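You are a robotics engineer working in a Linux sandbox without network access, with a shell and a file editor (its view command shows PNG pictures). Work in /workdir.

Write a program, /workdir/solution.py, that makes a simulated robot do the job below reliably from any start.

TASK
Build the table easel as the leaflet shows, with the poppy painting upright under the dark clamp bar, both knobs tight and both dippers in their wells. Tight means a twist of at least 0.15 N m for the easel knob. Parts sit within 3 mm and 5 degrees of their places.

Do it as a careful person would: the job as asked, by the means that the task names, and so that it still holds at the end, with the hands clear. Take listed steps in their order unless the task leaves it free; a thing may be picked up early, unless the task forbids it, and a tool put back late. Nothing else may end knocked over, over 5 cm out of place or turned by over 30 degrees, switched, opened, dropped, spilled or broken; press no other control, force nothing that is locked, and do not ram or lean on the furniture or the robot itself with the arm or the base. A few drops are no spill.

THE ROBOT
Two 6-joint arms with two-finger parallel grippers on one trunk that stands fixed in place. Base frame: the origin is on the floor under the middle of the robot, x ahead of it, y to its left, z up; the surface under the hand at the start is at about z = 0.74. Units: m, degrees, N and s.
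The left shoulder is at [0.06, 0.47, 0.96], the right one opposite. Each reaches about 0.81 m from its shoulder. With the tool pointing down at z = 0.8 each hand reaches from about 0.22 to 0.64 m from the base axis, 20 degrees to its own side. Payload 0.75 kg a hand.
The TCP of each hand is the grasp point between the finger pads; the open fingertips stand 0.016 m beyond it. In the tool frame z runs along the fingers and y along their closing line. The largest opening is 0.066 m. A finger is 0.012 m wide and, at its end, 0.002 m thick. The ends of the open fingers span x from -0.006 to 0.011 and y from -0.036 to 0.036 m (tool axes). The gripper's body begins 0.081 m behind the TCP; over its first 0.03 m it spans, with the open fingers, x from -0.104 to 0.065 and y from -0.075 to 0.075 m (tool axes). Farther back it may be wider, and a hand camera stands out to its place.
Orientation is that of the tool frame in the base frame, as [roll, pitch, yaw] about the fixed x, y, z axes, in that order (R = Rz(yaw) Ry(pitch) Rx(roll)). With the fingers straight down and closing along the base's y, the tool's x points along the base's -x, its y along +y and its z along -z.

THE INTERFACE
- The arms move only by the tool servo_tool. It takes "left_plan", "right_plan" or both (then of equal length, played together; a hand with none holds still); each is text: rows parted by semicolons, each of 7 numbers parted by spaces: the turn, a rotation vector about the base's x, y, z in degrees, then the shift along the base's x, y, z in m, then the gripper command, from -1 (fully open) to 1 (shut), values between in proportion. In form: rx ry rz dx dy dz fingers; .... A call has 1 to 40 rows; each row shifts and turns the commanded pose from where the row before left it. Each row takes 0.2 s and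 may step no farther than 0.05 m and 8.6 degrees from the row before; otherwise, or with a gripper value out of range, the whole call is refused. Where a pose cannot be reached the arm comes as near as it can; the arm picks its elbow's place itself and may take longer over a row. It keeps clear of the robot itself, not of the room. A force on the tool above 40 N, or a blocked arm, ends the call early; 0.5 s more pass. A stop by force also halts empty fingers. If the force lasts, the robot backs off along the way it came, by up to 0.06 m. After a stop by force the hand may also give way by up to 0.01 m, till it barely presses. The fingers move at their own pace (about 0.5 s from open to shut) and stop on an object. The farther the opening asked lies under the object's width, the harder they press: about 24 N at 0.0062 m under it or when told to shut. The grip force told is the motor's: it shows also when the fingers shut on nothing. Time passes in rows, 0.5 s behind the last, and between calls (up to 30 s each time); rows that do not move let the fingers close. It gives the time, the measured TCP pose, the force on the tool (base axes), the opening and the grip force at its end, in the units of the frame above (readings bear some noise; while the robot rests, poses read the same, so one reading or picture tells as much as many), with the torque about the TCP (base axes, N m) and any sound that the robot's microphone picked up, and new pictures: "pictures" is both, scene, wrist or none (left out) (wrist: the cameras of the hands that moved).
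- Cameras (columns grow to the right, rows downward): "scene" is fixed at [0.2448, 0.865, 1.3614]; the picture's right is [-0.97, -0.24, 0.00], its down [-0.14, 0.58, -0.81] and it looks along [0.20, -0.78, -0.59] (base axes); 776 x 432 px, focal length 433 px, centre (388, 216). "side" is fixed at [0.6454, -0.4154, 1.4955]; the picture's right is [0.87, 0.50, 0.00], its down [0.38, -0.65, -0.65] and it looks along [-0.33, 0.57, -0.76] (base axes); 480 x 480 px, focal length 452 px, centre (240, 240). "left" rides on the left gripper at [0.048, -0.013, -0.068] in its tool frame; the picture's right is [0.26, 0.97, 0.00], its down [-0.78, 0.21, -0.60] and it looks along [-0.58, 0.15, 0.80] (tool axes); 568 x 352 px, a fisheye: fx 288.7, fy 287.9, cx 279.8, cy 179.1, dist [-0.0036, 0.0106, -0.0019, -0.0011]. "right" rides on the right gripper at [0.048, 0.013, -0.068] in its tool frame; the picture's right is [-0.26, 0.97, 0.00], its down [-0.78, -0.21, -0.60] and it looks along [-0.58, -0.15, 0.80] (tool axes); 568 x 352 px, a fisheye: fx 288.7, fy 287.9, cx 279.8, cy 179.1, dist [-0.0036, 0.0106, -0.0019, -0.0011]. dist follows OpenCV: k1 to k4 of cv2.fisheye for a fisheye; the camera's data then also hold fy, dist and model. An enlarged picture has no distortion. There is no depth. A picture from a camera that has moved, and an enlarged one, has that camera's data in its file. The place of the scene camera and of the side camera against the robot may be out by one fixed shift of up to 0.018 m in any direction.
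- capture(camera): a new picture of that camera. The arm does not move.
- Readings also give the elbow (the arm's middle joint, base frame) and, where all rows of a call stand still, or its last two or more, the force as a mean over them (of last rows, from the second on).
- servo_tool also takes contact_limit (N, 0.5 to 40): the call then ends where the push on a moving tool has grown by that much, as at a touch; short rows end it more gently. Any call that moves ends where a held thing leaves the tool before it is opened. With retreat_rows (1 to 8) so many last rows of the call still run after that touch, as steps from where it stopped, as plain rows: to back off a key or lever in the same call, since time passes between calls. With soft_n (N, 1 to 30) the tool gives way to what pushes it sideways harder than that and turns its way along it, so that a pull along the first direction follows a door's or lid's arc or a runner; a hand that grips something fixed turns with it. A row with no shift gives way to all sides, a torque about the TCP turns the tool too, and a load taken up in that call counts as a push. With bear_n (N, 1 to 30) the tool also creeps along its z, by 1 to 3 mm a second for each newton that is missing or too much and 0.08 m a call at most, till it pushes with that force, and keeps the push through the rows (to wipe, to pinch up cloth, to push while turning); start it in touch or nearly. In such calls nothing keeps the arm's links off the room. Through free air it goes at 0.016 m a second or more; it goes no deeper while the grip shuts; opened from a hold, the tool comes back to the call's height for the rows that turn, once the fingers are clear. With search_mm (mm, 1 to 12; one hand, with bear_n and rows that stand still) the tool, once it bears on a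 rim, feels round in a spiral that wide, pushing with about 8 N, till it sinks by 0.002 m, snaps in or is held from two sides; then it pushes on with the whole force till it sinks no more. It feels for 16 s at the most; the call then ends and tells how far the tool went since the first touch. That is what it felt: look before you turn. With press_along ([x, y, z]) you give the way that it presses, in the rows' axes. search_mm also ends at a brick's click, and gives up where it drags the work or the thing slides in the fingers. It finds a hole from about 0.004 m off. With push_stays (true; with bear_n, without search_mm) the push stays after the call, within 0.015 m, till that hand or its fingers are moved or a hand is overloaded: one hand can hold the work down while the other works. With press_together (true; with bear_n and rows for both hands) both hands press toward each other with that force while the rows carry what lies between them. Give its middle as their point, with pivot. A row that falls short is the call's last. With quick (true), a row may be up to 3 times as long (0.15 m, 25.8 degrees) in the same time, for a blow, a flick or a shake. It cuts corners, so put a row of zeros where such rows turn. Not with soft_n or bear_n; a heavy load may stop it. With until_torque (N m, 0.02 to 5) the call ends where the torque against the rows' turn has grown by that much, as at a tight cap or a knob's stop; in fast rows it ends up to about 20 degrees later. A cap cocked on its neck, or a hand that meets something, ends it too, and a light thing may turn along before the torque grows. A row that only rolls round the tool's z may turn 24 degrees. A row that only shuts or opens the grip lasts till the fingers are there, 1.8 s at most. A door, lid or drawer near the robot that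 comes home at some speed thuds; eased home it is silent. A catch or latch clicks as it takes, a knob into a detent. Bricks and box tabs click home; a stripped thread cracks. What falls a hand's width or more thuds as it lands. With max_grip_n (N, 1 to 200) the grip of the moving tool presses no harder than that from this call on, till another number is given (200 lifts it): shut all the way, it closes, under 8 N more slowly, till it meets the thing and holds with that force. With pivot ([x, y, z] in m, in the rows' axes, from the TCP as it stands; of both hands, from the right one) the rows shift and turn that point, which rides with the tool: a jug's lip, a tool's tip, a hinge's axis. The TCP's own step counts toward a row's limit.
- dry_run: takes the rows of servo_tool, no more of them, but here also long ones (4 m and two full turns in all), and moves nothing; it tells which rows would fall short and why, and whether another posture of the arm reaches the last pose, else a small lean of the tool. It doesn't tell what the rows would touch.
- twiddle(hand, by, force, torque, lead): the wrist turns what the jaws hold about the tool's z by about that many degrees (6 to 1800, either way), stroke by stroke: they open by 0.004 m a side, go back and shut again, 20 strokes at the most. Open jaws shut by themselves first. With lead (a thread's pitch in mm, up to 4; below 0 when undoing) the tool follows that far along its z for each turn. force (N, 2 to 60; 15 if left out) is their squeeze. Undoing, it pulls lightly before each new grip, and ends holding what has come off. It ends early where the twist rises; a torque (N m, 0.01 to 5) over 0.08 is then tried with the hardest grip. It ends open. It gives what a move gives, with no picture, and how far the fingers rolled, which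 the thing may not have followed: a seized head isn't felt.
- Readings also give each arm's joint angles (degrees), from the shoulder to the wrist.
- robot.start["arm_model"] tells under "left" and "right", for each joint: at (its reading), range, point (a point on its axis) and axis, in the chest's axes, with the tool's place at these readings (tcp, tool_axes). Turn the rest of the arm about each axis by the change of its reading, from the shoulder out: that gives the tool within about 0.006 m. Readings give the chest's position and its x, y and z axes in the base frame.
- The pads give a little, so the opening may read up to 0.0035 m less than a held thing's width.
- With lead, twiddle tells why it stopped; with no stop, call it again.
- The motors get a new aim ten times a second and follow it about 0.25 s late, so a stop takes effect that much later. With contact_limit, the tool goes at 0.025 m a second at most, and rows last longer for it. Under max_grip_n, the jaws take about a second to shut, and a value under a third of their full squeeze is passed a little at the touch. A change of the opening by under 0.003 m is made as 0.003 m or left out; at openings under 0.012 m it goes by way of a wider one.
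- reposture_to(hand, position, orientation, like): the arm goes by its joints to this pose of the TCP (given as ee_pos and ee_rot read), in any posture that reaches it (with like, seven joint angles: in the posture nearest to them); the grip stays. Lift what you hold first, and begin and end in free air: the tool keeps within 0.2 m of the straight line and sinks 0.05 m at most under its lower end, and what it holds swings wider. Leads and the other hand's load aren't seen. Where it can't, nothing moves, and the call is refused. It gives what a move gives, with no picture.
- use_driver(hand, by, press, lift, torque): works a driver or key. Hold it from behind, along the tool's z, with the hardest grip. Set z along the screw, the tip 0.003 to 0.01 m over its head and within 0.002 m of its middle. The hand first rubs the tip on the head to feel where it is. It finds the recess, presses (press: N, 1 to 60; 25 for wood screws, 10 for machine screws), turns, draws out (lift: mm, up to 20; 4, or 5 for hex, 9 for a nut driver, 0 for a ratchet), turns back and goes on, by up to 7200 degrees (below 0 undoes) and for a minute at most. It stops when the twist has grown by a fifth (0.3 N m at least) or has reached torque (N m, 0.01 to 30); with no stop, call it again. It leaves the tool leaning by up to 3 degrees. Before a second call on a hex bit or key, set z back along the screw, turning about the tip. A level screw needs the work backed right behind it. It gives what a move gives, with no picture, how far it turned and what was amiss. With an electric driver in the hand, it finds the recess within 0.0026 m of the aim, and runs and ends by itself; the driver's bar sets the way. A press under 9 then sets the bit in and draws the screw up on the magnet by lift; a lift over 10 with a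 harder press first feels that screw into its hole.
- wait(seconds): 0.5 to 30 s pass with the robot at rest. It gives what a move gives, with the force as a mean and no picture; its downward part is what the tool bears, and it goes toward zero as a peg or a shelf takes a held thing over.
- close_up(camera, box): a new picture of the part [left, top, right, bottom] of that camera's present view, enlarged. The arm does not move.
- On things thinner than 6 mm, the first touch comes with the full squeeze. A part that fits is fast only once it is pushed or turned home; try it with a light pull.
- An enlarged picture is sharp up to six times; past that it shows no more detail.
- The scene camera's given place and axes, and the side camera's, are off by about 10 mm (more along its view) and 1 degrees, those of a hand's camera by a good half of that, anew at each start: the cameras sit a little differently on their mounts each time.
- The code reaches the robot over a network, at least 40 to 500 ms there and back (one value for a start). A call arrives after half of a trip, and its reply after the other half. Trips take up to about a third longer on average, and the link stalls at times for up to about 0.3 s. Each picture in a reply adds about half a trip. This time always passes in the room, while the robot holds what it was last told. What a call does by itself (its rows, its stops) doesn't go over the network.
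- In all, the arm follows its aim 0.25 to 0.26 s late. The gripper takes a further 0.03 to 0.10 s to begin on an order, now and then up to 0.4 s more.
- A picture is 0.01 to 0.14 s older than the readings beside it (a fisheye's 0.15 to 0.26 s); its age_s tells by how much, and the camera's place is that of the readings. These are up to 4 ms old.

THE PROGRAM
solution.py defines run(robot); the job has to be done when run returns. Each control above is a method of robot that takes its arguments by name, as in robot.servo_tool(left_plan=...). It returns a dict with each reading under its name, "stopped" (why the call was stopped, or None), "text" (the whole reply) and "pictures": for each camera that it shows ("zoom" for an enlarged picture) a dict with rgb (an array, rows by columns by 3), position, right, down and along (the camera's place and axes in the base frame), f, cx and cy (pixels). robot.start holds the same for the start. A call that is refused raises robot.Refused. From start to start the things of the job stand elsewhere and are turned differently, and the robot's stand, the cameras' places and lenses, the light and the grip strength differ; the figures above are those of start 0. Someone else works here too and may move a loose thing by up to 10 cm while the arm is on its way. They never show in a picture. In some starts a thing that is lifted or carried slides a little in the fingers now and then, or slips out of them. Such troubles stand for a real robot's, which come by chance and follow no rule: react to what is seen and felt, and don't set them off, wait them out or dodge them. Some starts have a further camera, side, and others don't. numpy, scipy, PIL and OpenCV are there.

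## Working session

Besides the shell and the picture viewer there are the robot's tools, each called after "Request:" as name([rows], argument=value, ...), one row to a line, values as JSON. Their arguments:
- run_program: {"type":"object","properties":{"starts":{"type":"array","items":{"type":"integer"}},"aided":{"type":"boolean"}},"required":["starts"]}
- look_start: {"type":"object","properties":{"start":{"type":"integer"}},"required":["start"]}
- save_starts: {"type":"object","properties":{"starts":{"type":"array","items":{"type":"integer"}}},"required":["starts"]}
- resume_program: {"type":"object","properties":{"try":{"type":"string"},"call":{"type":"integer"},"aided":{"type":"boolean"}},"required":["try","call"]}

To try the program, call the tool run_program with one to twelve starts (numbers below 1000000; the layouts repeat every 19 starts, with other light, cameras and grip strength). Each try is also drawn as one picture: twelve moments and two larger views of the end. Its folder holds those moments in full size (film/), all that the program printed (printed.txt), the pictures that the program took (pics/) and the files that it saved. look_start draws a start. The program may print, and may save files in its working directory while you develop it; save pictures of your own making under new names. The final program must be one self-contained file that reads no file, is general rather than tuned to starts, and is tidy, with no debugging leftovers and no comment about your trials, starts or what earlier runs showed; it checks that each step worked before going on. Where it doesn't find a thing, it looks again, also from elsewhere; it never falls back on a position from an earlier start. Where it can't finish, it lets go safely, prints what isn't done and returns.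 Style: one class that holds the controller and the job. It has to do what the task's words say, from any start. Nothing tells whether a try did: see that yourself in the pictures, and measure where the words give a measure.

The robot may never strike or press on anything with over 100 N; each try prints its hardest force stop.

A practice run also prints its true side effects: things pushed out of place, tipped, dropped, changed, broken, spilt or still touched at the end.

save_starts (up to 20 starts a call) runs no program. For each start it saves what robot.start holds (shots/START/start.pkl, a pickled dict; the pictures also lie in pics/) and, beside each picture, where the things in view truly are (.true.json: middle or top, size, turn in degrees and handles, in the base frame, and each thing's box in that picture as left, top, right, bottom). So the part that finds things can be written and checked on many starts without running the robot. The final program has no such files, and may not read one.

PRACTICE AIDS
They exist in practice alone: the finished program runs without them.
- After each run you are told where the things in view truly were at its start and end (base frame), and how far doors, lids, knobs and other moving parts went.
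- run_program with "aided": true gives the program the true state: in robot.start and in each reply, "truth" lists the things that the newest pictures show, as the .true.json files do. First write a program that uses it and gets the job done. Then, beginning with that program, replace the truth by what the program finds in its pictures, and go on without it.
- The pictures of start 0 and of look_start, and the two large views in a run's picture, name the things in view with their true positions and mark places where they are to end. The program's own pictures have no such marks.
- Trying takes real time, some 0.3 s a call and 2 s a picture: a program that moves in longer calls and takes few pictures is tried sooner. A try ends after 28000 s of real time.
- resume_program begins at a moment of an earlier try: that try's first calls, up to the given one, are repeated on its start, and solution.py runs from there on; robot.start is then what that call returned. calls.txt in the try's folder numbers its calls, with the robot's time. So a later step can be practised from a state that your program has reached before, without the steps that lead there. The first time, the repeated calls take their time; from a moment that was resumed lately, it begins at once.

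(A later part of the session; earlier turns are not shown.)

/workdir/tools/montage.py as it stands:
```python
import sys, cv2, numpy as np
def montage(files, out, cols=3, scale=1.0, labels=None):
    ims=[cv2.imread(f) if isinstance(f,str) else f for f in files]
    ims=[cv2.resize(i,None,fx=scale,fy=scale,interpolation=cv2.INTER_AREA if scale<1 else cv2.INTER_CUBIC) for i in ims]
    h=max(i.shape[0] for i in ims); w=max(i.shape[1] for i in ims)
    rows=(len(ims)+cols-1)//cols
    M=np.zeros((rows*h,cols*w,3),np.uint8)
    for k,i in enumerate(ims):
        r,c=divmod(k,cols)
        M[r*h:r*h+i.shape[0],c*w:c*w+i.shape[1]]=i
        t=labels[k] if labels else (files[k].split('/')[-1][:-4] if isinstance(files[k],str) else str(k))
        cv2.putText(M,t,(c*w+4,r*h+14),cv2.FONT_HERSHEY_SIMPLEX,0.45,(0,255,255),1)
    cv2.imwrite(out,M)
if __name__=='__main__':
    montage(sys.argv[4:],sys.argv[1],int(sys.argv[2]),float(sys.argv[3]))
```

Request:
run_program(starts=[100,103,101,102,85,86,88,90,91,94,80,78])

```text
start 100: the program ran to its end; ended at 2515 s after 1344 calls; force stops 0; side effects: none; picture: runs/053_start100/film.png
truly, at the start (base frame, m): easel base middle [0.57, 0.032, 0.773], turned -92.0 degrees; easel post middle [0.505, 0.395, 0.773], turned -90.0 degrees; water dipper middle [0.382, -0.166, 0.769], turned 64.0 degrees; easel post middle [0.505, 0.345, 0.773], turned -90.0 degrees; water dipper middle [0.396, -0.263, 0.769], turned -86.0 degrees; easel ledge middle [0.466, -0.213, 0.776], turned -86.0 degrees; poppy painting middle [0.643, -0.202, 0.824], turned -86.0 degrees; easel clamp bar middle [0.587, -0.195, 0.765], turned -98.0 degrees; easel head rail middle [0.505, 0.285, 0.772], turned 0.0 degrees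; easel knob middle [0.387, 0.157, 0.749], turned -68.0 degrees; easel knob middle [0.615, 0.217, 0.758], turned -90.0 degrees; easel parts board middle [0.505, 0.305, 0.752], turned -90.0 degrees; easel parts board middle [0.508, -0.21, 0.759], turned -86.0 degrees
truly, at the end (base frame, m): easel base middle [0.455, 0.073, 0.773], turned -2.0 degrees; easel post middle [0.531, 0.101, 0.896], turned -92.0 degrees; water dipper middle [0.487, -0.002, 0.769], turned 17.0 degrees; easel post middle [0.381, 0.106, 0.896], turned 178.0 degrees; water dipper middle [0.419, 0.0, 0.769], turned -139.0 degrees; easel ledge middle [0.455, 0.081, 0.815], turned -2.0 degrees; poppy painting middle [0.454, 0.091, 0.893], turned -2.0 degrees; easel clamp bar middle [0.457, 0.113, 0.971], turned -2.0 degrees; easel head rail middle [0.456, 0.126, 1.011], turned -1.0 degrees; easel knob middle [0.531, 0.126, 1.026], turned -45.0 degrees; easel knob middle [0.382, 0.13, 1.026], turned -34.0 degrees
the knob 1 caught on its way down | the dipper 2 and its place could not be seen together | the dipper 2 and its place could not be seen together | the dipper 1 and its place could not be seen together | ALL DONE

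start 103: the program ran to its end; ended at 2185 s after 1159 calls; force stops 0; side effects: none; picture: runs/053_start103/film.png
truly, at the start (base frame, m): easel base middle [0.473, 0.043, 0.773], turned -89.0 degrees; easel post middle [0.415, 0.436, 0.773], turned -91.0 degrees; water dipper middle [0.291, -0.11, 0.769], turned 129.0 degrees; easel post middle [0.414, 0.386, 0.773], turned -91.0 degrees; water dipper middle [0.304, -0.203, 0.769], turned 99.0 degrees; easel ledge middle [0.369, -0.214, 0.776], turned -89.0 degrees; poppy painting middle [0.546, -0.212, 0.824], turned -89.0 degrees; easel clamp bar middle [0.447, -0.213, 0.771], turned -89.0 degrees; easel head rail middle [0.413, 0.326, 0.772], turned -1.0 degrees; easel knob middle [0.428, 0.174, 0.749], turned 68.0 degrees; easel knob middle [0.522, 0.256, 0.758], turned -91.0 degrees; easel parts board middle [0.413, 0.346, 0.752], turned -91.0 degrees; easel parts board middle [0.411, -0.214, 0.759], turned -89.0 degrees
truly, at the end (base frame, m): easel base middle [0.355, 0.055, 0.773], turned 45.0 degrees; easel post middle [0.281, 0.024, 0.896], turned 135.0 degrees; water dipper middle [0.432, 0.028, 0.769], turned -17.0 degrees; easel post middle [0.386, 0.13, 0.896], turned 135.0 degrees; water dipper middle [0.383, -0.021, 0.769], turned 84.0 degrees; easel ledge middle [0.349, 0.061, 0.815], turned 45.0 degrees; poppy painting middle [0.342, 0.069, 0.893], turned 45.0 degrees; easel clamp bar middle [0.326, 0.083, 0.971], turned 45.0 degrees; easel head rail middle [0.318, 0.093, 1.011], turned -135.0 degrees; easel knob middle [0.263, 0.041, 1.026], turned -84.0 degrees; easel knob middle [0.369, 0.147, 1.026], turned -110.0 degrees; easel parts board middle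 [0.413, 0.346, 0.752], turned -91.0 degrees
the dipper 2 caught on its way down | the dipper 2 and its place could not be seen together | the dipper 2 and its place could not be seen together | the dipper 2 did not sit right | ALL DONE

start 101: the program ran to its end; ended at 1977 s after 1126 calls; force stops 0; side effects: none; picture: runs/053_start101/film.png
truly, at the start (base frame, m): easel base middle [0.53, 0.017, 0.773], turned -100.0 degrees; easel post middle [0.507, 0.356, 0.773], turned -88.0 degrees; water dipper middle [0.393, -0.149, 0.769], turned 20.0 degrees; easel post middle [0.509, 0.306, 0.773], turned -88.0 degrees; water dipper middle [0.377, -0.281, 0.769], turned -96.0 degrees; easel ledge middle [0.454, -0.243, 0.776], turned -96.0 degrees; poppy painting middle [0.63, -0.261, 0.824], turned -96.0 degrees; easel clamp bar middle [0.555, -0.278, 0.769], turned 87.0 degrees; easel head rail middle [0.51, 0.246, 0.772], turned 2.0 degrees; easel knob middle [0.538, 0.187, 0.758], turned -155.0 degrees; easel knob middle [0.623, 0.181, 0.758], turned -88.0 degrees; easel parts board middle [0.496, -0.248, 0.759], turned -96.0 degrees
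truly, at the end (base frame, m): easel base middle [0.437, 0.018, 0.773], turned 1.0 degrees; easel post middle [0.511, 0.049, 0.896], turned -89.0 degrees; water dipper middle [0.403, -0.056, 0.769], turned 53.0 degrees; easel post middle [0.362, 0.047, 0.896], turned -179.0 degrees; water dipper middle [0.473, -0.056, 0.769], turned -101.0 degrees; easel ledge middle [0.437, 0.026, 0.815], turned 1.0 degrees; poppy painting middle [0.437, 0.036, 0.893], turned 1.0 degrees; easel clamp bar middle [0.437, 0.058, 0.971], turned 1.0 degrees; easel head rail middle [0.436, 0.069, 1.011], turned 0.0 degrees; easel knob middle [0.511, 0.073, 1.026], turned -144.0 degrees; easel knob middle [0.363, 0.071, 1.026], turned -106.0 degrees
ALL DONE

start 102: the program ran to its end; ended at 2123 s after 1142 calls; force stops 0; side effects: none; picture: runs/053_start102/film.png
truly, at the start (base frame, m): easel base middle [0.482, 0.009, 0.773], turned 99.0 degrees; easel post middle [0.455, 0.345, 0.773], turned -90.0 degrees; water dipper middle [0.341, -0.151, 0.769], turned 15.0 degrees; easel post middle [0.455, 0.295, 0.773], turned -90.0 degrees; water dipper middle [0.326, -0.337, 0.769], turned 88.0 degrees; easel ledge middle [0.413, -0.255, 0.776], turned -90.0 degrees; poppy painting middle [0.59, -0.255, 0.824], turned -90.0 degrees; easel clamp bar middle [0.491, -0.255, 0.771], turned -90.0 degrees; easel head rail middle [0.455, 0.235, 0.772], turned 0.0 degrees; easel knob middle [0.335, 0.124, 0.754], turned 93.0 degrees; easel knob middle [0.565, 0.167, 0.758], turned -90.0 degrees; easel parts board middle [0.455, -0.255, 0.759], turned -90.0 degrees; easel parts board middle [0.455, 0.255, 0.752], turned -90.0 degrees
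truly, at the end (base frame, m): easel base middle [0.369, -0.023, 0.773], turned 84.0 degrees; easel post middle [0.347, 0.054, 0.897], turned 174.0 degrees; water dipper middle [0.439, -0.065, 0.769], turned 49.0 degrees; easel post middle [0.33, -0.095, 0.897], turned 174.0 degrees; water dipper middle [0.447, 0.004, 0.769], turned 74.0 degrees; easel ledge middle [0.361, -0.022, 0.815], turned 84.0 degrees; poppy painting middle [0.351, -0.017, 0.893], turned 84.0 degrees; easel clamp bar middle [0.329, -0.02, 0.971], turned 84.0 degrees; easel head rail middle [0.316, -0.017, 1.011], turned -96.0 degrees; easel knob middle [0.306, -0.092, 1.027], turned 101.0 degrees; easel knob middle [0.322, 0.056, 1.027], turned 162.0 degrees
the knob 1 did not sit right | the knob 1 did not sit right | ALL DONE

start 85: the program ran to its end; ended at 2551 s after 1145 calls; force stops 0; side effects: none; picture: runs/053_start85/film.png
truly, at the start (base frame, m): easel base middle [0.504, 0.117, 0.773], turned -91.0 degrees; easel post middle [0.506, 0.458, 0.773], turned -88.0 degrees; water dipper middle [0.398, -0.099, 0.769], turned -97.0 degrees; easel post middle [0.508, 0.409, 0.773], turned -88.0 degrees; water dipper middle [0.412, -0.038, 0.769], turned -20.0 degrees; easel ledge middle [0.465, -0.152, 0.776], turned -97.0 degrees; poppy painting middle [0.641, -0.173, 0.824], turned -97.0 degrees; easel clamp bar middle [0.591, -0.124, 0.76], turned -84.0 degrees; easel head rail middle [0.51, 0.349, 0.772], turned 2.0 degrees; easel knob middle [0.515, 0.27, 0.758], turned -119.0 degrees; easel knob middle [0.623, 0.285, 0.758], turned -88.0 degrees; easel parts board middle [0.509, 0.369, 0.752], turned -88.0 degrees; easel parts board middle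 [0.507, -0.157, 0.759], turned -97.0 degrees
truly, at the end (base frame, m): easel base middle [0.447, 0.119, 0.773], turned 0.0 degrees; easel post middle [0.521, 0.149, 0.896], turned 180.0 degrees; water dipper middle [0.412, 0.045, 0.769], turned 25.0 degrees; easel post middle [0.372, 0.148, 0.896], turned -180.0 degrees; water dipper middle [0.483, 0.045, 0.769], turned -73.0 degrees; easel ledge middle [0.446, 0.127, 0.815], turned 1.0 degrees; poppy painting middle [0.447, 0.137, 0.893], turned 1.0 degrees; easel clamp bar middle [0.447, 0.158, 0.971], turned 0.0 degrees; easel head rail middle [0.446, 0.169, 1.011], turned 1.0 degrees; easel knob middle [0.521, 0.173, 1.026], turned -142.0 degrees; easel knob middle [0.372, 0.172, 1.027], turned 76.0 degrees
the post 1 caught on its way down | ALL DONE

start 86: the program ran to its end; ended at 1904 s after 1154 calls; force stops 0; side effects: none; picture: runs/053_start86/film.png
truly, at the start (base frame, m): easel base middle [0.502, -0.088, 0.773], turned -93.0 degrees; easel post middle [0.46, 0.306, 0.773], turned -89.0 degrees; water dipper middle [0.327, -0.276, 0.769], turned 1.0 degrees; easel post middle [0.461, 0.256, 0.773], turned -89.0 degrees; water dipper middle [0.346, -0.385, 0.769], turned -86.0 degrees; easel ledge middle [0.416, -0.334, 0.776], turned -86.0 degrees; poppy painting middle [0.592, -0.321, 0.824], turned -86.0 degrees; easel clamp bar middle [0.493, -0.328, 0.771], turned -86.0 degrees; easel head rail middle [0.462, 0.196, 0.772], turned 1.0 degrees; easel knob middle [0.493, 0.108, 0.758], turned 118.0 degrees; easel knob middle [0.573, 0.13, 0.758], turned -89.0 degrees; easel parts board middle [0.457, -0.331, 0.759], turned -86.0 degrees; easel parts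 board middle [0.462, 0.216, 0.752], turned -89.0 degrees; red painting shirt middle [0.612, -0.587, 0.762], its own corners (two of the hem, then the upper outer ends) [[0.592, -0.629, 0.741], [0.626, -0.594, 0.762], [0.545, -0.671, 0.743], [0.686, -0.619, 0.741]], the middle of its top edge [0.534, -0.487, 0.744], 24% lying open; easel leaflet middle [0.753, -0.138, 0.873], turned -92.0 degrees
truly, at the end (base frame, m): easel base middle [0.398, -0.057, 0.773], turned 59.0 degrees; easel post middle [0.334, -0.106, 0.896], turned 149.0 degrees; water dipper middle [0.48, -0.065, 0.769], turned -147.0 degrees; easel post middle [0.41, 0.022, 0.896], turned 149.0 degrees; water dipper middle [0.444, -0.124, 0.769], turned 66.0 degrees; easel ledge middle [0.391, -0.054, 0.815], turned 59.0 degrees; poppy painting middle [0.383, -0.048, 0.893], turned 59.0 degrees; easel clamp bar middle [0.364, -0.037, 0.971], turned 59.0 degrees; easel head rail middle [0.353, -0.03, 1.011], turned -121.0 degrees; easel knob middle [0.389, 0.035, 1.026], turned 145.0 degrees; easel knob middle [0.313, -0.094, 1.026], turned -78.0 degrees
the post 2 caught on its way down | the knob 1 caught on its way down | ALL DONE

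start 88: the program ran to its end; ended at 1569 s after 904 calls; force stops 0; side effects: easel knob0 on the floor; picture: runs/053_start88/film.png
truly, at the start (base frame, m): easel base middle [0.409, -0.049, 0.773], turned -93.0 degrees; easel post middle [0.409, 0.295, 0.773], turned -89.0 degrees; water dipper middle [0.29, -0.26, 0.769], turned -90.0 degrees; easel post middle [0.409, 0.245, 0.773], turned -89.0 degrees; water dipper middle [0.281, -0.389, 0.769], turned -167.0 degrees; easel ledge middle [0.363, -0.305, 0.776], turned -90.0 degrees; poppy painting middle [0.54, -0.305, 0.824], turned -90.0 degrees; easel clamp bar middle [0.459, -0.297, 0.771], turned -63.0 degrees; easel head rail middle [0.41, 0.185, 0.772], turned 1.0 degrees; easel knob middle [0.395, 0.103, 0.758], turned 30.0 degrees; easel knob middle [0.521, 0.118, 0.758], turned -89.0 degrees; easel parts board middle [0.409, 0.205, 0.752], turned -89.0 degrees; easel parts board middle [0.405, -0.305, 0.759], turned -90.0 degrees; easel leaflet middle [0.721, -0.104, 0.873], turned -82.0 degrees; red painting shirt middle [0.562, -0.587, 0.762], its own corners (two of the hem, then the upper outer ends) [[0.542, -0.629, 0.741], [0.576, -0.594, 0.762], [0.495, -0.671, 0.743], [0.636, -0.619, 0.741]], the middle of its top edge [0.484, -0.487, 0.744], 24% lying open
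truly, at the end (base frame, m): easel base middle [0.364, -0.052, 0.773], turned 75.0 degrees; easel post middle [0.354, 0.028, 0.896], turned 165.0 degrees; water dipper middle [0.29, -0.26, 0.769], turned -90.0 degrees; easel post middle [0.316, -0.117, 0.896], turned 164.0 degrees; water dipper middle [0.281, -0.389, 0.769], turned -167.0 degrees; easel ledge middle [0.356, -0.051, 0.815], turned 75.0 degrees; poppy painting middle [0.347, -0.047, 0.893], turned 75.0 degrees; easel clamp bar middle [0.326, -0.042, 0.971], turned 75.0 degrees; easel head rail middle [0.314, -0.039, 1.011], turned -105.0 degrees; easel knob middle [0.293, -0.111, 1.027], turned -146.0 degrees
the clamp bar slipped out of the fingers | the knob 2 is not where it was seen | no grip can bring the knob to its place | no grip can bring the knob to its place | no grip can bring the knob to its place | no grip can bring the knob to its place | no grip can bring the knob to its place | NOT DONE fitting the knob

start 90: the program ran to its end; ended at 1009 s after 605 calls; force stops 1, the hardest at 40 N; side effects: none; picture: runs/053_start90/film.png
truly, at the start (base frame, m): easel base middle [0.563, 0.055, 0.773], turned -94.0 degrees; easel post middle [0.544, 0.403, 0.773], turned -85.0 degrees; water dipper middle [0.452, -0.141, 0.769], turned -96.0 degrees; easel post middle [0.548, 0.353, 0.773], turned -85.0 degrees; water dipper middle [0.443, -0.231, 0.769], turned -96.0 degrees; easel ledge middle [0.52, -0.193, 0.776], turned -96.0 degrees; poppy painting middle [0.696, -0.211, 0.824], turned -96.0 degrees; easel clamp bar middle [0.578, -0.194, 0.771], turned 86.0 degrees; easel head rail middle [0.553, 0.293, 0.772], turned 5.0 degrees; easel knob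 middle [0.554, 0.23, 0.758], turned 115.0 degrees; easel knob middle [0.668, 0.235, 0.758], turned -85.0 degrees; easel parts board middle [0.562, -0.197, 0.759], turned -96.0 degrees; easel parts board middle [0.551, 0.313, 0.752], turned -85.0 degrees
truly, at the end (base frame, m): easel base middle [0.466, 0.059, 0.773], turned 1.0 degrees; easel post middle [0.39, 0.088, 0.896], turned -179.0 degrees; water dipper middle [0.496, -0.132, 0.769], turned -109.0 degrees; easel post middle [0.54, 0.091, 0.896], turned -89.0 degrees; water dipper middle [0.466, -0.217, 0.769], turned -110.0 degrees; easel ledge middle [0.466, 0.067, 0.815], turned 1.0 degrees; poppy painting middle [0.551, -0.326, 0.774], turned 152.0 degrees; easel clamp bar middle [0.605, -0.212, 0.771], turned 73.0 degrees; easel head rail middle [0.553, 0.293, 0.772], turned 5.0 degrees; easel knob middle [0.554, 0.23, 0.758], turned 115.0 degrees; easel knob middle [0.668, 0.235, 0.758], turned -85.0 degrees
the left arm found no clear way | the painting is not where it was seen | the fingers missed the painting | the left arm found no clear way | the painting is not where it was seen | the painting is not where it was seen | NOT DONE fitting the painting | the painting does not stand where it was put

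start 91: the program ran to its end; ended at 2602 s after 1183 calls; force stops 0; side effects: none; picture: runs/053_start91/film.png
truly, at the start (base frame, m): easel base middle [0.578, 0.0, 0.773], turned -4.0 degrees; easel post middle [0.508, 0.346, 0.773], turned -88.0 degrees; water dipper middle [0.402, -0.171, 0.769], turned 44.0 degrees; easel post middle [0.51, 0.297, 0.773], turned -88.0 degrees; water dipper middle [0.392, -0.328, 0.769], turned -174.0 degrees; easel ledge middle [0.477, -0.279, 0.776], turned -91.0 degrees; poppy painting middle [0.654, -0.282, 0.824], turned -91.0 degrees; easel clamp bar middle [0.555, -0.28, 0.771], turned -91.0 degrees; easel head rail middle [0.512, 0.237, 0.772], turned 2.0 degrees; easel knob middle [0.388, 0.124, 0.755], turned -165.0 degrees; easel knob middle [0.624, 0.173, 0.758], turned -88.0 degrees; easel parts board middle [0.511, 0.257, 0.752], turned -88.0 degrees; easel parts board middle [0.519, -0.28, 0.759], turned -91.0 degrees
truly, at the end (base frame, m): easel base middle [0.437, -0.011, 0.773], turned 79.0 degrees; easel post middle [0.393, -0.079, 0.896], turned 169.0 degrees; water dipper middle [0.517, 0.009, 0.769], turned 13.0 degrees; easel post middle [0.422, 0.068, 0.897], turned 169.0 degrees; water dipper middle [0.504, -0.059, 0.769], turned -54.0 degrees; easel ledge middle [0.429, -0.01, 0.815], turned 79.0 degrees; poppy painting middle [0.42, -0.005, 0.893], turned 79.0 degrees; easel clamp bar middle [0.397, -0.004, 0.971], turned 79.0 degrees; easel head rail middle [0.385, -0.001, 1.011], turned -101.0 degrees; easel knob middle [0.369, -0.074, 1.027], turned -132.0 degrees; easel knob middle [0.397, 0.072, 1.027], turned -57.0 degrees
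the painting did not sit right | the clamp bar was not found | the knob 1 did not sit right | ALL DONE

start 94: the program ran to its end; ended at 1959 s after 1025 calls; force stops 0; side effects: none; picture: runs/053_start94/film.png
truly, at the start (base frame, m): easel base middle [0.421, 0.155, 0.773], turned -100.0 degrees; easel post middle [0.389, 0.534, 0.773], turned -82.0 degrees; water dipper middle [0.285, -0.01, 0.769], turned -177.0 degrees; easel post middle [0.396, 0.484, 0.773], turned -82.0 degrees; water dipper middle [0.286, -0.091, 0.769], turned -48.0 degrees; easel ledge middle [0.361, -0.102, 0.776], turned -94.0 degrees; poppy painting middle [0.538, -0.115, 0.824], turned -94.0 degrees; easel clamp bar middle [0.439, -0.108, 0.771], turned -94.0 degrees; easel head rail middle [0.404, 0.425, 0.772], turned 8.0 degrees; easel knob middle [0.479, 0.355, 0.758], turned -86.0 degrees; easel knob middle [0.523, 0.373, 0.758], turned -82.0 degrees; easel parts board middle [0.403, -0.105, 0.759], turned -94.0 degrees; easel parts board middle [0.401, 0.444, 0.752], turned -82.0 degrees; easel leaflet middle [0.73, 0.154, 0.873], turned -84.0 degrees
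truly, at the end (base frame, m): easel base middle [0.303, 0.193, 0.773], turned -90.0 degrees; easel post middle [0.334, 0.268, 0.896], turned 180.0 degrees; water dipper middle [0.229, 0.228, 0.769], turned -158.0 degrees; easel post middle [0.333, 0.119, 0.896], turned -180.0 degrees; water dipper middle [0.229, 0.158, 0.769], turned 36.0 degrees; easel ledge middle [0.312, 0.193, 0.815], turned -90.0 degrees; poppy painting middle [0.321, 0.195, 0.893], turned -90.0 degrees; easel clamp bar middle [0.343, 0.193, 0.971], turned -90.0 degrees; easel head rail middle [0.356, 0.194, 1.011], turned -90.0 degrees; easel knob middle [0.358, 0.119, 1.026], turned 101.0 degrees; easel knob middle [0.358, 0.268, 1.026], turned 158.0 degrees; easel parts board middle [0.401, 0.444, 0.752], turned -82.0 degrees
the knob 1 caught on its way down | ALL DONE

start 80: the program ran to its end; ended at 1944 s after 1059 calls; force stops 0; side effects: none; picture: runs/053_start80/film.png
truly, at the start (base frame, m): easel base middle [0.476, 0.006, 0.773], turned -95.0 degrees; easel post middle [0.455, 0.345, 0.773], turned -90.0 degrees; water dipper middle [0.545, -0.3, 0.769], turned -83.0 degrees; easel post middle [0.455, 0.295, 0.773], turned -90.0 degrees; water dipper middle [0.342, -0.278, 0.769], turned -99.0 degrees; easel ledge middle [0.411, -0.271, 0.776], turned -97.0 degrees; poppy painting middle [0.587, -0.292, 0.824], turned -97.0 degrees; easel clamp bar middle [0.489, -0.28, 0.771], turned -97.0 degrees; easel head rail middle [0.455, 0.235, 0.772], turned 0.0 degrees; easel knob middle [0.388, 0.141, 0.758], turned 106.0 degrees; easel knob middle [0.565, 0.167, 0.758], turned -90.0 degrees; easel parts board middle [0.455, 0.255, 0.752],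 turned -90.0 degrees; easel parts board middle [0.453, -0.276, 0.759], turned -97.0 degrees
truly, at the end (base frame, m): easel base middle [0.355, -0.033, 0.773], turned 91.0 degrees; easel post middle [0.323, 0.041, 0.896], turned -179.0 degrees; water dipper middle [0.43, -0.066, 0.769], turned 26.0 degrees; easel post middle [0.326, -0.108, 0.896], turned -179.0 degrees; water dipper middle [0.429, 0.004, 0.769], turned 168.0 degrees; easel ledge middle [0.346, -0.033, 0.815], turned 91.0 degrees; poppy painting middle [0.336, -0.033, 0.893], turned 91.0 degrees; easel clamp bar middle [0.315, -0.034, 0.971], turned 91.0 degrees; easel head rail middle [0.302, -0.034, 1.011], turned -89.0 degrees; easel knob middle [0.302, -0.109, 1.026], turned 169.0 degrees; easel knob middle [0.298, 0.04, 1.027], turned 78.0 degrees
ALL DONE

start 78: the program ran to its end; ended at 1430 s after 860 calls; force stops 0; side effects: none; picture: runs/053_start78/film.png
truly, at the start (base frame, m): easel base middle [0.548, 0.116, 0.773], turned -94.0 degrees; easel post middle [0.549, 0.481, 0.773], turned -85.0 degrees; water dipper middle [0.426, -0.039, 0.769], turned 160.0 degrees; easel post middle [0.554, 0.431, 0.773], turned -85.0 degrees; water dipper middle [0.437, -0.159, 0.769], turned 147.0 degrees; easel ledge middle [0.511, -0.135, 0.776], turned -89.0 degrees; poppy painting middle [0.688, -0.132, 0.824], turned -89.0 degrees; easel clamp bar middle [0.623, -0.168, 0.768], turned 81.0 degrees; easel head rail middle [0.559, 0.372, 0.772], turned 5.0 degrees; easel knob middle [0.558, 0.321, 0.758], turned 116.0 degrees; easel knob middle [0.674, 0.313, 0.758], turned -85.0 degrees; easel parts board middle [0.553, -0.134, 0.759], turned -89.0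 degrees
truly, at the end (base frame, m): easel base middle [0.451, 0.14, 0.773], turned 0.0 degrees; easel post middle [0.527, 0.17, 0.896], turned 180.0 degrees; water dipper middle [0.488, -0.004, 0.769], turned 143.0 degrees; easel post middle [0.377, 0.17, 0.896], turned 180.0 degrees; water dipper middle [0.465, -0.121, 0.77], turned 130.0 degrees; easel ledge middle [0.452, 0.147, 0.815], turned 0.0 degrees; poppy painting middle [0.451, 0.157, 0.893], turned 0.0 degrees; easel clamp bar middle [0.427, 0.476, 0.76], turned -126.0 degrees; easel head rail middle [0.559, 0.372, 0.772], turned 5.0 degrees; easel knob middle [0.558, 0.321, 0.758], turned 116.0 degrees; easel knob middle [0.674, 0.313, 0.758], turned -85.0 degrees
the base slipped out of the fingers | the fingers missed the painting | the fingers missed the painting | the clamp bar caught on its way down | the clamp bar caught on its way down | the clamp bar caught on its way down | the clamp bar caught on its way down | the clamp bar caught on its way down | the clamp bar caught on its way down | NOT DONE fitting the clamp bar | the clamp bar does not stand where it was put
```

```bash
cd /workdir; awk '/STEP 12/,0' runs/053_start88/log.txt | cut -c1-190 | head -70; echo; awk '/STEP 9/,0' runs/053_start90/log.txt | cut -c1-190 | head -80
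```

```text
[576] STEP 12 fitting the knob
[576] pick knob 1 left skew 0 merit 1.51 [ 0. -1. 20.] [-0.17  0.62 -0.77]
[591]   closed [ 0.1 -0.   0.  -1.3 -1.  -1.1] [-0.6 -1.1  0.5 -1.  -0.2 -1.5] 26.8 marks 42
[594]   load kept [-0.6 -1.1  0.5 -1.  -0.2 -1.5] blur 1.0 26.8
[599]   load kept [-0.6 -1.1  0.5 -1.  -0.2 -1.5] blur 1.1 26.8
[601]   load kept [-0.6 -1.1  0.5 -1.  -0.2 -1.5] blur 1.2 26.8
[604]   inspect True [0.87 0.88 1.75 0.85 0.75 0.56]
[607]   inspect True [0.9  0.88 4.36 0.66 1.5  0.99]
[610]   inspect True [0.72 0.74 4.36 0.48 0.76 0.65]
[612]       settle knob 1 True 2 made good 5.7 [-0.4  0.1  0.  -0.1 -1.1  1.3]
[614]   load kept [-0.1  1.4  0.1  0.9  0.3 -0.4] blur 1.6 26.8
[619]       came 9 [-0.  -0.5 -0.3  0.5 -0.3 -2.4]
[620]       slid 5 [-0.6 -0.1 -0.4 -1.  -1.7  0.4] [-0.6, -2.9, 6.6]
[622]   load MOVED [ 0.1  3.4  0.   0.6  0.4 -0.1] blur 1.8 26.8
[623]       slid 3 [-0.4  0.  -0.1 -0.8 -2.5  2.3] [1.6, -8.5, 3.5]
[626]   inspect True [1.12 0.81 4.53 1.42 2.86 0.62]
[626]   on stud True [-0.4  0.  -0.1 -0.8 -2.5  5.3] [ 2.3 -1.3 -0.5 -0.7 -0.8  7.5]
[626]   lowered [ 2.3 -1.3 -0.5 -0.7 -0.8  7.5] [1.0, -4.7, -0.3]
[632]   strokes right 210 lean 0 -0.26 75
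[646]    stroke 285 [-0.06] 0.07 [37.8, 26.5]
[653]    stroke 495 [-0.02] 0.05 [37.8, 26.8]
[734]    stroke 2175.0 [-0.0, -0.03, 0.01, -0.0, 0.02, -0.03, -0.0, 0.02, 0.02, 0.02, 0.0, 0.02, 0.02, 0.0, 0.01, 0.02, 0.03, 0.06, 0.03, 0.06, 0.07, 0.13] 0.03 [37.8, 26.6]
[744]    stroke 2207.0 [0.17, 0.16, 0.21, 0.3] 0.03 [37.8, 26.5]
[751]   inspect True [0.62 0.45 0.5  0.38 0.38 0.63]
[751]   seated True [-0.3  0.2 -0.   0.3 -0.6 -0.2]
== s12 call 751 t=1329 cpu=197
[751] STEP 13 fitting the knob
[751] pick knob 2 left skew 0 merit 2.25 [ 1.  2. 20.] [ 0.04  0.17 -0.98]
[763]   closed [ 0.  -0.2  0.2  0.4  0.1 -0.6] [-0.8 -1.2  0.2  0.3 -0.1  0.7] 26.6 marks 39
[766]   load kept [-0.8 -1.2  0.2  0.3 -0.1  0.7] blur 1.0 26.6
[771]   load kept [-0.8 -1.2  0.2  0.3 -0.1  0.7] blur 1.1 26.6
[773]   load kept [-0.8 -1.2  0.2  0.3 -0.1  0.7] blur 1.2 26.6
[776]   inspect True [1.17 1.4  4.37 2.1  0.92 0.58]
[779]   inspect True [3.41 1.81 5.91 1.3  3.4  0.89]
[782]   inspect True [1.36 1.32 5.91 0.63 0.72 0.54]
[785]   load kept [ 1.6 -3.7  0.3  4.   4.   1.6] blur 2.0 26.6
[795]       came 13 [-0.1  0.2  0.1 -0.6 -0.6 -0.2]
[796]       slid 5 [ 0.2 -0.1  0.2 -0.4  1.3 -1.8] [2.3, -3.0, -0.2]
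[798]   load kept [ 1.6 -3.7  0.3  4.   4.   1.6] blur 2.1 26.6
[799]       slid 3 [ 0.1 -0.   0.2 -0.2  1.   0.8] [-0.4, 2.5, -3.6]
[802]   inspect True [1.21 1.27 5.93 0.95 0.92 0.54]
[802]   on stud True [ 0.1 -0.   0.2 -0.2  1.   3.8] [ 1.1 -0.1  0.5 -0.2  0.1  6. ]
[802]   lowered [ 1.1 -0.1  0.5 -0.2  0.1  6. ] [1.7, -3.1, -0.2]
  !! call 805 servo_tool None ['heard: thud, thud']
  !! call 806 servo_tool None ['heard: thud']
[808]   strokes left 210 lean 0 -0.43 165
Setback: the knob 2 is not where it was seen
[832] search ['knob 2']
[832]    found knob 2 0.29 askew [ 284. -279.  766.] up [-0.25  0.97 -0.07] yaw 161 5
[848] searched; lost set()
Setback: no grip can bring the knob to its place
[862] search []
[862] searched; lost set()
Setback: no grip can bring the knob to its place
[876] search []
[876] searched; lost set()
Setback: no grip can bring the knob to its place
[890] search []
[890] searched; lost set()
Setback: no grip can bring the knob to its place
[904] search []
[904] searched; lost set()
Setback: no grip can bring the knob to its place
== s13 call 904 t=1569 cpu=215
NOT DONE fitting the knob

[311] STEP 9 fitting the painting
[311] pick painting right skew 22 merit 0.68 [ 26.   0. 156.] [-0.77 -0.   -0.64]
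[326]   closed [-22.1  -0.2   0.3  -1.4  -3.5   0.9] [-18.5  -0.4  -2.1  -1.5  -3.    1.5] 9.4 marks 24
[334]   closed [-18.5  -0.4  -2.1  -1.5  -3.    1.5] [-12.7   3.3  -1.4  -0.7  -2.    2.5] 6.3 marks 21
[334]   load meas [-12.7   3.3  -1.4  -0.7  -2.    2.5] blur 1.3 6.3
[342]   closed [-12.7   3.3  -1.4  -0.7  -2.    2.5] [-11.1   5.8   0.7  -2.   -1.1   3.5] 4.9 marks 18
[342]   load meas [-11.1   5.8   0.7  -2.   -1.1   3.5] blur 2.3 4.9
[349]   load lostmeas [-11.1   5.8   0.7  -2.   -1.1   3.5] blur 10.5 3.1
[355]    seek load False 0.33 near 0.33 [0. 0. 0. 0. 0. 0.]
[355] handover right [ -5.   0. 145.] [ 0.34 -0.   -0.94]
[368]    seek load True 0.28 near 0.22 [ -0. -63.   0.  -1.   0.  12.]
[372]   load meas [ -9.6 -55.8  -6.2  -9.3  -1.5  13.8] blur 3.3 3.1
[373]       no travel left [  4. -25.  93.   1.  91.  -0.] [ 73.  60.  11. -38. 144. 149.] [ 30. -15.]
Setback: the left arm found no clear way
[381]    seek load False 0.30 near 0.25 [ 0.  0.  0. -0.  0.  0.]
[387]    unregistered scene 387
[393] search ['right board', 'clamp bar', 'dipper 1', 'dipper 2']
[393]    found right board 0.48  [ 588. -215.  760.] up [0. 0. 1.] yaw -109 6
[393]    found clamp bar 0.54  [ 602. -214.  772.] up [0. 0. 1.] yaw 73 6
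[393]    found dipper 1 0.61  [ 493. -133.  768.] up [0. 0. 1.] yaw 111 6
[393]    found dipper 2 0.42  [ 463. -218.  768.] up [0. 0. 1.] yaw 83 6
[400] searched; lost set()
[400] handover right [-101.   -0.   98.] [ 0.77  0.   -0.64]
[413]    seek load False 0.22 near 0.19 [ 0.  0.  0. -0. -0.  0.]
[413]   load meas [ -9.5 -55.8  -6.2  -9.6  -1.6  13.7] blur 11.6 3.1
Setback: the painting is not where it was seen
[428]    seek load False 0.24 near 0.16 [ 0.  0.  0. -0. -0.  0.]
[440] search []
[440] searched; lost set()
[440] handover right [-101.   -0.   98.] [ 0.77  0.   -0.64]
[448]   load meas [ -8.6 -55.4  -5.5 -11.1  -0.5  18.6] blur 6.9 3.1
Setback: the fingers missed the painting
[475]    seek load False 0.32 near 0.28 [ 0.  0.  0. -0. -0.  0.]
[487] search []
[487] searched; lost set()
[487] handover right [-99.  -0.  74.] [ 0.64  0.   -0.77]
[501]    seek load True 0.26 near 0.11 [  0.  90.  -0. -15.  -0.   6.]
[503]   load meas [-9.4 35.2  2.4  3.2  0.9 17.1] blur 16.5 3.1
[504]       no travel left [  5. -25.  95.  -0.  90.   0.] [  66.   92.   11.  172.   53. -168.] [30. -7.]
Setback: the left arm found no clear way
[512]    seek load False 0.36 near 0.33 [ 0.  0.  0.  0. -0.  0.]
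[524] search []
[524] searched; lost set()
[524] handover right [  2.  -0. 146.] [ 0.17  0.   -0.98]
[532]   load meas [-9.4 35.2  2.4  3.2  0.9 17.1] blur 76.8 3.1
Setback: the painting is not where it was seen
[549]    seek load True 0.31 near 0.18 [ -0.  84.  -0. -15.  -0.  15.]
[561] search []
[561] searched; lost set()
[561] handover right [ -4.   0. 145.] [ 0.17 -0.   -0.98]
[576]    seek load False 0.21 near 0.10 [ 0.  0.  0.  0. -0. -0.]
[576]   load meas [ -6.4 119.    9.5   2.1   0.9  13.8] blur 18.9 3.1
  !! call 585 servo_tool stopped in row 6 (left hand): the force on the tool passed its limit at 40 N (the readings are from after the stop); the commanded pose is now the measured one []
Setback: the painting is not where it was seen
== s9 call 585 t=972 cpu=231
NOT DONE fitting the painting
[586] set down [ 391. -222.  832.] 83
[592]    seek load True 0.33 near 0.00 [-0. 84.  0.  5. -0. 15.]
[596]   load meas [  -1.9 -156.2  -13.1   18.7    0.9   14.5] blur 15.1 3.1
[596]       glide refused right [ 24.58 -25.53  75.11  -3.2   -4.6  -45.68]
[596]       settle painting False 0 made good 0.0 [-12.  -82.   -4.7 168.7  11.5  91.9]
[596]       glide refused right [ 24.58 -25.53  75.11  -3.2   -4.6  -61.68]
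Setback: the painting does not stand where it was put
```

```bash
cd /workdir; awk '/STEP 5/,/STEP 6/' runs/053_start78/log.txt | cut -c1-190;  awk '/STEP 9/,0' runs/053_start78/log.txt | cut -c1-190 | head -130
```

```text
[53] STEP 5 standing the base
[53] site [454. 145.] 0 [-63.6, -15.9, -12.2, -25.3, -12.6, -13.8, -25.2, -14.6, -15.0, -25.0, -14.2, -14.7, -17.0, -13.3, -14.0] cpu 137
[53] pick base left skew 0 merit 2.74 [-75. -27.  22.] [ 0. -0. -1.]
[65]   closed [-0.1  0.5 -0.1  0.9 -0.4 -0.1] [-0.5  0.8 -0.   0.7  0.1 -0.5] 31.7 marks 55
  !! call 66 servo_tool stopped in row 13 (left hand): the held thing left the tool; the commanded pose is now the measured one []
Setback: the base slipped out of the fingers
[81] search ['base']
[81]    found base 0.77  [547. 123. 774.] up [0. 0. 1.] yaw -94 6
[95] searched; lost set()
[95] pick base left skew 0 merit 2.27 [ -3. -75.  22.] [ 0. -0. -1.]
[106]   closed [ 0.   0.   0.   0.9 -0.1 -0.1] [-0.3 -0.2  0.   0.8  0.1 -0.3] 60.8 marks 68
[109]   load kept [-0.3 -0.2  0.   0.8  0.1 -0.3] blur 2.4 60.8
[109] set down [454. 145. 740.] 0
[113]   load MOVED [-0.5 -0.1 -0.1  0.4  0.   3.4] blur 3.4 60.6
== s5 call 119 t=288 cpu=214
[119] STEP 6 fitting the post
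[310] STEP 9 fitting the painting
[310] pick painting right skew 22 merit 0.17 [ 26.   0. 156.] [-0.77 -0.   -0.64]
[325]   closed [-22.2  -0.1  -0.2  -1.1  -3.6   1.1] [-12.6  -0.3  -1.9  -1.3  -2.1   1.3] 6.8 marks 26
[333]   closed [-12.6  -0.3  -1.9  -1.3  -2.1   1.3] [-10.    1.4  -0.4  -1.3  -1.1   2.3] 4.2 marks None
[333]   load meas [-10.    1.4  -0.4  -1.3  -1.1   2.3] blur 2.1 4.2
[340]   load meas [-9.8 -0.4 -0.2 -2.2 -1.1  6.1] blur 2.4 3.1
[346]    seek load False 0.29 near 0.29 [ 0.  0.  0. -0.  0.  0.]
[346] handover right [ -5.   0. 145.] [ 0.34 -0.   -0.94]
[359]    seek load False 0.16 near 0.14 [ 0.  0.  0. -0.  0.  0.]
[359]   load meas [-9.8 -0.4 -0.2 -2.2 -1.1  6.1] blur 10.7 3.1
[375]       settle left True 4 made good 9.5 [-0.  -0.2  0.  -0.1 -1.2  0.3]
Setback: the fingers missed the painting
[388]    seek load True 0.36 near 0.24 [ 0. 33. -0. -9. -0.  3.]
[394]    unregistered scene 394
[400]    unregistered side 400
[400] search ['right board', 'clamp bar', 'dipper 1', 'dipper 2']
[400]    found right board 0.60  [ 586. -128.  760.] up [0. 0. 1.] yaw -106 6
[400]    found clamp bar 0.45 askew [ 640. -179.  771.] up [ 0.04 -0.32  0.95] yaw -115 6
[400]    found dipper 1 0.56  [ 469. -117.  769.] up [0. 0. 1.] yaw 69 6
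[400]    found dipper 2 0.52  [492.   1. 769.] up [0. 0. 1.] yaw 131 6
[407] searched; lost set()
[407] handover right [  2.  -0. 146.] [ 0.17  0.   -0.98]
[414]   load meas [ -1.   24.3  -3.7 -11.6   4.8  11.5] blur 10.9 3.1
Setback: the fingers missed the painting
[438]    seek load False 0.33 near 0.33 [ 0.  0.  0.  0. -0. -0.]
[450] search []
[450] searched; lost set()
[450] handover right [  2.  -0. 146.] [ 0.17  0.   -0.98]
[458]   load meas [ 0.1 31.5 -0.1 -6.1  1.3  2.5] blur 2.7 3.1
[474]   closed [-0.2 -0.1 -0.   0.   0.2  0.4] [-0.1 -0.2 -0.1  2.   0.   1.3] 3.1 marks None
[483]   load meas [-0.  -0.3 -0.1  2.2  0.   1.2] blur 1.4 3.1
[491]   load meas [ 0.1 -0.2 -0.1  2.4 -0.   1.2] blur 1.3 3.1
[497]   load meas [ 0.1 -0.3 -0.   2.4 -0.   1.1] blur 1.3 3.1
[500]   inspect True [0.21 0.2  0.25 0.32 0.35 0.42]
[503]   inspect True [0.21 0.19 0.25 0.32 0.35 0.41]
[509]   load meas [-0.1 -0.3 -0.1  2.2 -0.   0.9] blur 1.3 3.1
[514]       came 11 [ 0.1  0.1  0.   0.3  0.5 -0.9]
[515]       slid 8 [ 0.   0.  -0.  -0.6 -0.8  0.7] [0.6, 0.3, 2.5]
[516]       slid -1 [-0.2 -0.1  0.  -0.5 -2.5  1.4] [-0.8, 1.1, 7.7]
[522]   load meas [-0.5 -0.2 -0.   2.5 -0.1  1. ] blur 1.3 3.1
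[522]   lowered [ 0.2 -0.1  0.1 -0.3 -1.8  0.2] [0.2, 1.4, 8.4]
[529]   inspect True [0.53 0.3  0.43 0.57 0.49 0.99]
[529]   seated True [ 0.2 -0.   0.4  0.3 -0.1  0.7]
== s9 call 529 t=932 cpu=245
[529] STEP 10 fitting the clamp bar
[529] pick clamp bar right skew 22 merit 0.80 [42. -4. 20.] [-0.34 -0.   -0.94]
[547]   closed [-21.8   0.    0.2  -1.4  -3.3   0.4] [-14.2  -0.3   2.2  -2.1  -2.8  -1.4] 41.6 marks 72
[553]   closed [-14.2  -0.3   2.2  -2.1  -2.8  -1.4] [-14.   -0.2   2.2  -2.2  -2.6  -1.4] 41.6 marks 73
[553]   load meas [-14.   -0.2   2.2  -2.2  -2.6  -1.4] blur 1.7 41.6
[559]   closed [-14.   -0.2   2.2  -2.2  -2.6  -1.4] [-14.2  -0.3   2.2  -2.5  -2.7  -1.4] 41.6 marks 74
[559]   load meas [-14.2  -0.3   2.2  -2.5  -2.7  -1.4] blur 1.7 41.6
[565]   closed [-14.2  -0.3   2.2  -2.5  -2.7  -1.4] [-14.2  -0.2   2.4  -2.1  -2.6  -1.5] 41.6 marks 73
[565]   load meas [-14.2  -0.2   2.4  -2.1  -2.6  -1.5] blur 1.6 41.6
[565] handover right [-29.  -4.  12.] [ 0.87 -0.   -0.5 ]
[573]   closed [-14.2  -0.2   2.4  -2.1  -2.6  -1.5] [-13.4  -0.2   2.   -2.6  -2.7  -1.7] 41.6 marks 76
[573]   load meas [-13.4  -0.2   2.   -2.6  -2.7  -1.7] blur 2.0 41.6
[584]   closed [-0.1  0.2 -0.1  1.3  0.8  0.6] [ 0.2  0.2  0.2  0.5  0.1 -0.3] 39.3 marks 20
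[589]   load kept [ 0.2  0.2  0.2  0.5  0.1 -0.3] blur 2.0 39.3
[594]   load kept [ 0.2  0.2  0.2  0.5  0.1 -0.3] blur 2.3 39.3
[596]   load kept [ 0.2  0.2  0.2  0.5  0.1 -0.3] blur 2.5 39.3
[599]   inspect False [1.7  1.02 0.52 1.18 1.3  1.03]
[602]   inspect True [0.53 0.26 0.42 0.84 1.14 0.5 ]
[605]   inspect True [0.43 0.23 0.38 0.83 1.01 0.46]
[607]   load kept [-0.5 -0.2 -0.7  0.7  0.  -0.4] blur 1.2 39.3
[612]       came 7 [ 0.8  0.3 -0.3 -0.5  0.7 -2.6]
[613]       slid 61 [ 0.3 -0.1 -0.1 -0.1  0.9  0.2] [0.8, 0.0, 2.9]
[614]       slid 55 [ 0.2 -0.5 -0.   1.   1.1  2.5] [-0.3, 0.1, 3.4]
[616]   load MOVED [-0.7  1.5 -0.5  0.   0.1 -0.1] blur 2.4 39.3
[617]       slid 45 [ 0.3 -0.6  0.1  1.2  0.6  3.9] [-4.0, 5.3, 2.1]
[618]       slid 35 [-0.4 -1.9 -0.5  3.3 -1.1 13.9] [-1.3, 4.0, 13.0]
[619]       slid 81 [ 0.7  0.2  0.3 -0.   3.  -5.3] [0.5, -1.3, -4.7]
[619]   lowered [ 0.7  0.2  0.3 -0.   3.  75.7] [0.5, -1.3, -4.7]
Setback: the clamp bar caught on its way down
[627]    seek load False 0.39 near 0.39 [ 0.  0.  0. -0. -0.  0.]
[639] search []
[639] searched; lost set()
[642]   load MOVED [-0.6  6.  -0.5 -0.6  0.1  0.4] blur 3.3 39.0
[644]   load kept [-0.6  6.  -0.5 -0.6  0.1  0.4] blur 3.5 39.0
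[647]   inspect True [0.85 0.26 0.37 0.96 0.98 0.51]
[650]   inspect True [0.49 0.23 0.31 0.8  0.91 0.47]
[653]   load kept [-0.   6.8 -0.1 -0.3  0.1  0.4] blur 1.3 39.0
[658]       came 8 [ 0.1  0.1  0.1  0.1 -0.4 -1.1]
[659]       slid 61 [ 0.2 -0.2 -0.1  0.4 -1.  -0. ] [0.1, 0.6, 4.2]
[660]       slid 55 [-0.1 -0.9 -0.3  1.2 -1.6  5.9] [-1.4, 1.1, 8.4]
[662]   load kept [-0.   6.8 -0.1 -0.3  0.1  0.4] blur 1.5 39.0
[663]       slid 81 [ 0.6  0.2 -0.3 -2.2 -0.8 -6.3] [0.5, -1.5, -4.5]
[663]   lowered [ 0.6  0.2 -0.3 -2.2 -0.8 74.7] [0.5, -1.5, -4.5]
Setback: the clamp bar caught on its way down
[671]    seek load False 0.39 near 0.39 [ 0.  0.  0.  0. -0. -0.]
[683] search []
[683] searched; lost set()
[686]   load MOVED [ 0.1  2.8 -0.1 -1.5  0.1  1.3] blur 2.8 39.0
[688]   load kept [ 0.1  2.8 -0.1 -1.5  0.1  1.3] blur 3.0 39.0
[691]   inspect True [0.46 0.21 0.32 0.79 0.91 0.43]
[694]   inspect True [0.37 0.19 0.29 0.76 0.87 0.4 ]
[697]   load kept [ 0.3  2.9  0.8 -1.2  0.1  1.2] blur 1.3 39.0
[702]       came 8 [ 0.3  0.4 -0.1 -0.6  0.4 -2.5]
[703]       slid 61 [-0.1  0.  -0.3  0.3 -0.8  0.6] [-0.1, -0.2, 2.6]
[704]       slid 55 [-0.4 -0.9 -0.3  1.4 -0.9  6.4] [-0.8, -0.3, 8.1]
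[706]   load kept [ 0.3  2.9  0.8 -1.2  0.1  1.2] blur 1.5 39.0
[707]       slid 81 [ 0.   0.2  0.1 -0.1 -0.2 -5.5] [0.3, -2.1, -5.1]
[707]   lowered [ 0.   0.2  0.1 -0.1 -0.2 75.5] [0.3, -2.1, -5.1]
Setback: the clamp bar caught on its way down
[715]    seek load False 0.39 near 0.39 [ 0.  0.  0.  0. -0.  0.]
[727] search []
[727] searched; lost set()
[730]   load kept [ 0.3  2.9  0.8 -1.2  0.1  1.2] blur 1.9 39.0
[732]   load kept [ 0.3  2.9  0.8 -1.2  0.1  1.2] blur 2.3 39.0
[735]   inspect True [0.52 0.2  0.28 0.84 0.91 0.43]
[738]   inspect True [0.44 0.19 0.28 0.8  0.89 0.41]
[740]   load kept [ 0.2  2.1  0.4 -1.1  0.1  1.3] blur 1.3 39.0
[745]       came 7 [ 0.1  0.2 -0.2  0.5  0.3 -0.1]
[746]       slid 61 [-0.1  0.1  0.5  0.3  2.  -0.6] [1.1, 0.0, 2.4]
[747]       slid 55 [ 0.1 -0.   0.6  0.8  1.7 -0.1] [0.6, 0.0, 1.0]
[749]   load kept [ 0.2  2.1  0.4 -1.1  0.1  1.3] blur 1.5 39.0
[750]       slid 45 [ 0.1 -0.1  0.6  1.1  1.9  0.2] [-0.1, -0.3, 2.3]
[751]       slid 35 [-0.1 -0.8  0.3  2.1  0.9  5.6] [0.9, 1.8, 6.8]
[752]       slid 25 [-0.5 -2.   0.1  3.6 -0.1 15.9] [-0.2, 1.7, 14.5]
[754]   load MOVED [ 0.3 -0.7  0.4 -0.4  0.1  1.1] blur 2.9 39.0
[755]       slid 81 [ 0.2  0.1  0.7  0.6  1.2 -5.2] [1.2, -0.6, -5.7]
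[755]   lowered [ 0.2  0.1  0.7  0.6  1.2 75.8] [1.2, -0.6, -5.7]
Setback: the clamp bar caught on its way down
[763]    seek load False 0.38 near 0.38 [ 0.  0.  0.  0. -0.  0.]
[775] search []
[775] searched; lost set()
[778]   load kept [ 0.3 -0.7  0.4 -0.4  0.1  1.1] blur 3.1 39.0
[780]   load kept [ 0.3 -0.7  0.4 -0.4  0.1  1.1] blur 3.3 39.0
[783]   inspect False [1.34 1.35 0.53 1.22 1.03 1.07]
[786]   inspect True [1.26 0.24 0.35 0.79 0.96 0.63]
[789]   inspect True [0.67 0.21 0.31 0.77 0.89 0.45]
```

```bash
cd /workdir/runs/053_start90; python3 /workdir/tools/montage.py /workdir/view/a.png 5 0.55 $(ls v*.jpg | awk -F'[v_]' '$2+0>=318 && $2+0<=372'); cd ../053_start78;  python3 /workdir/tools/montage.py /workdir/view/b.png 5 0.55 $(ls v*.jpg | awk -F'[v_]' '$2+0>=317 && $2+0<=378')
```

```text
(no output)
```

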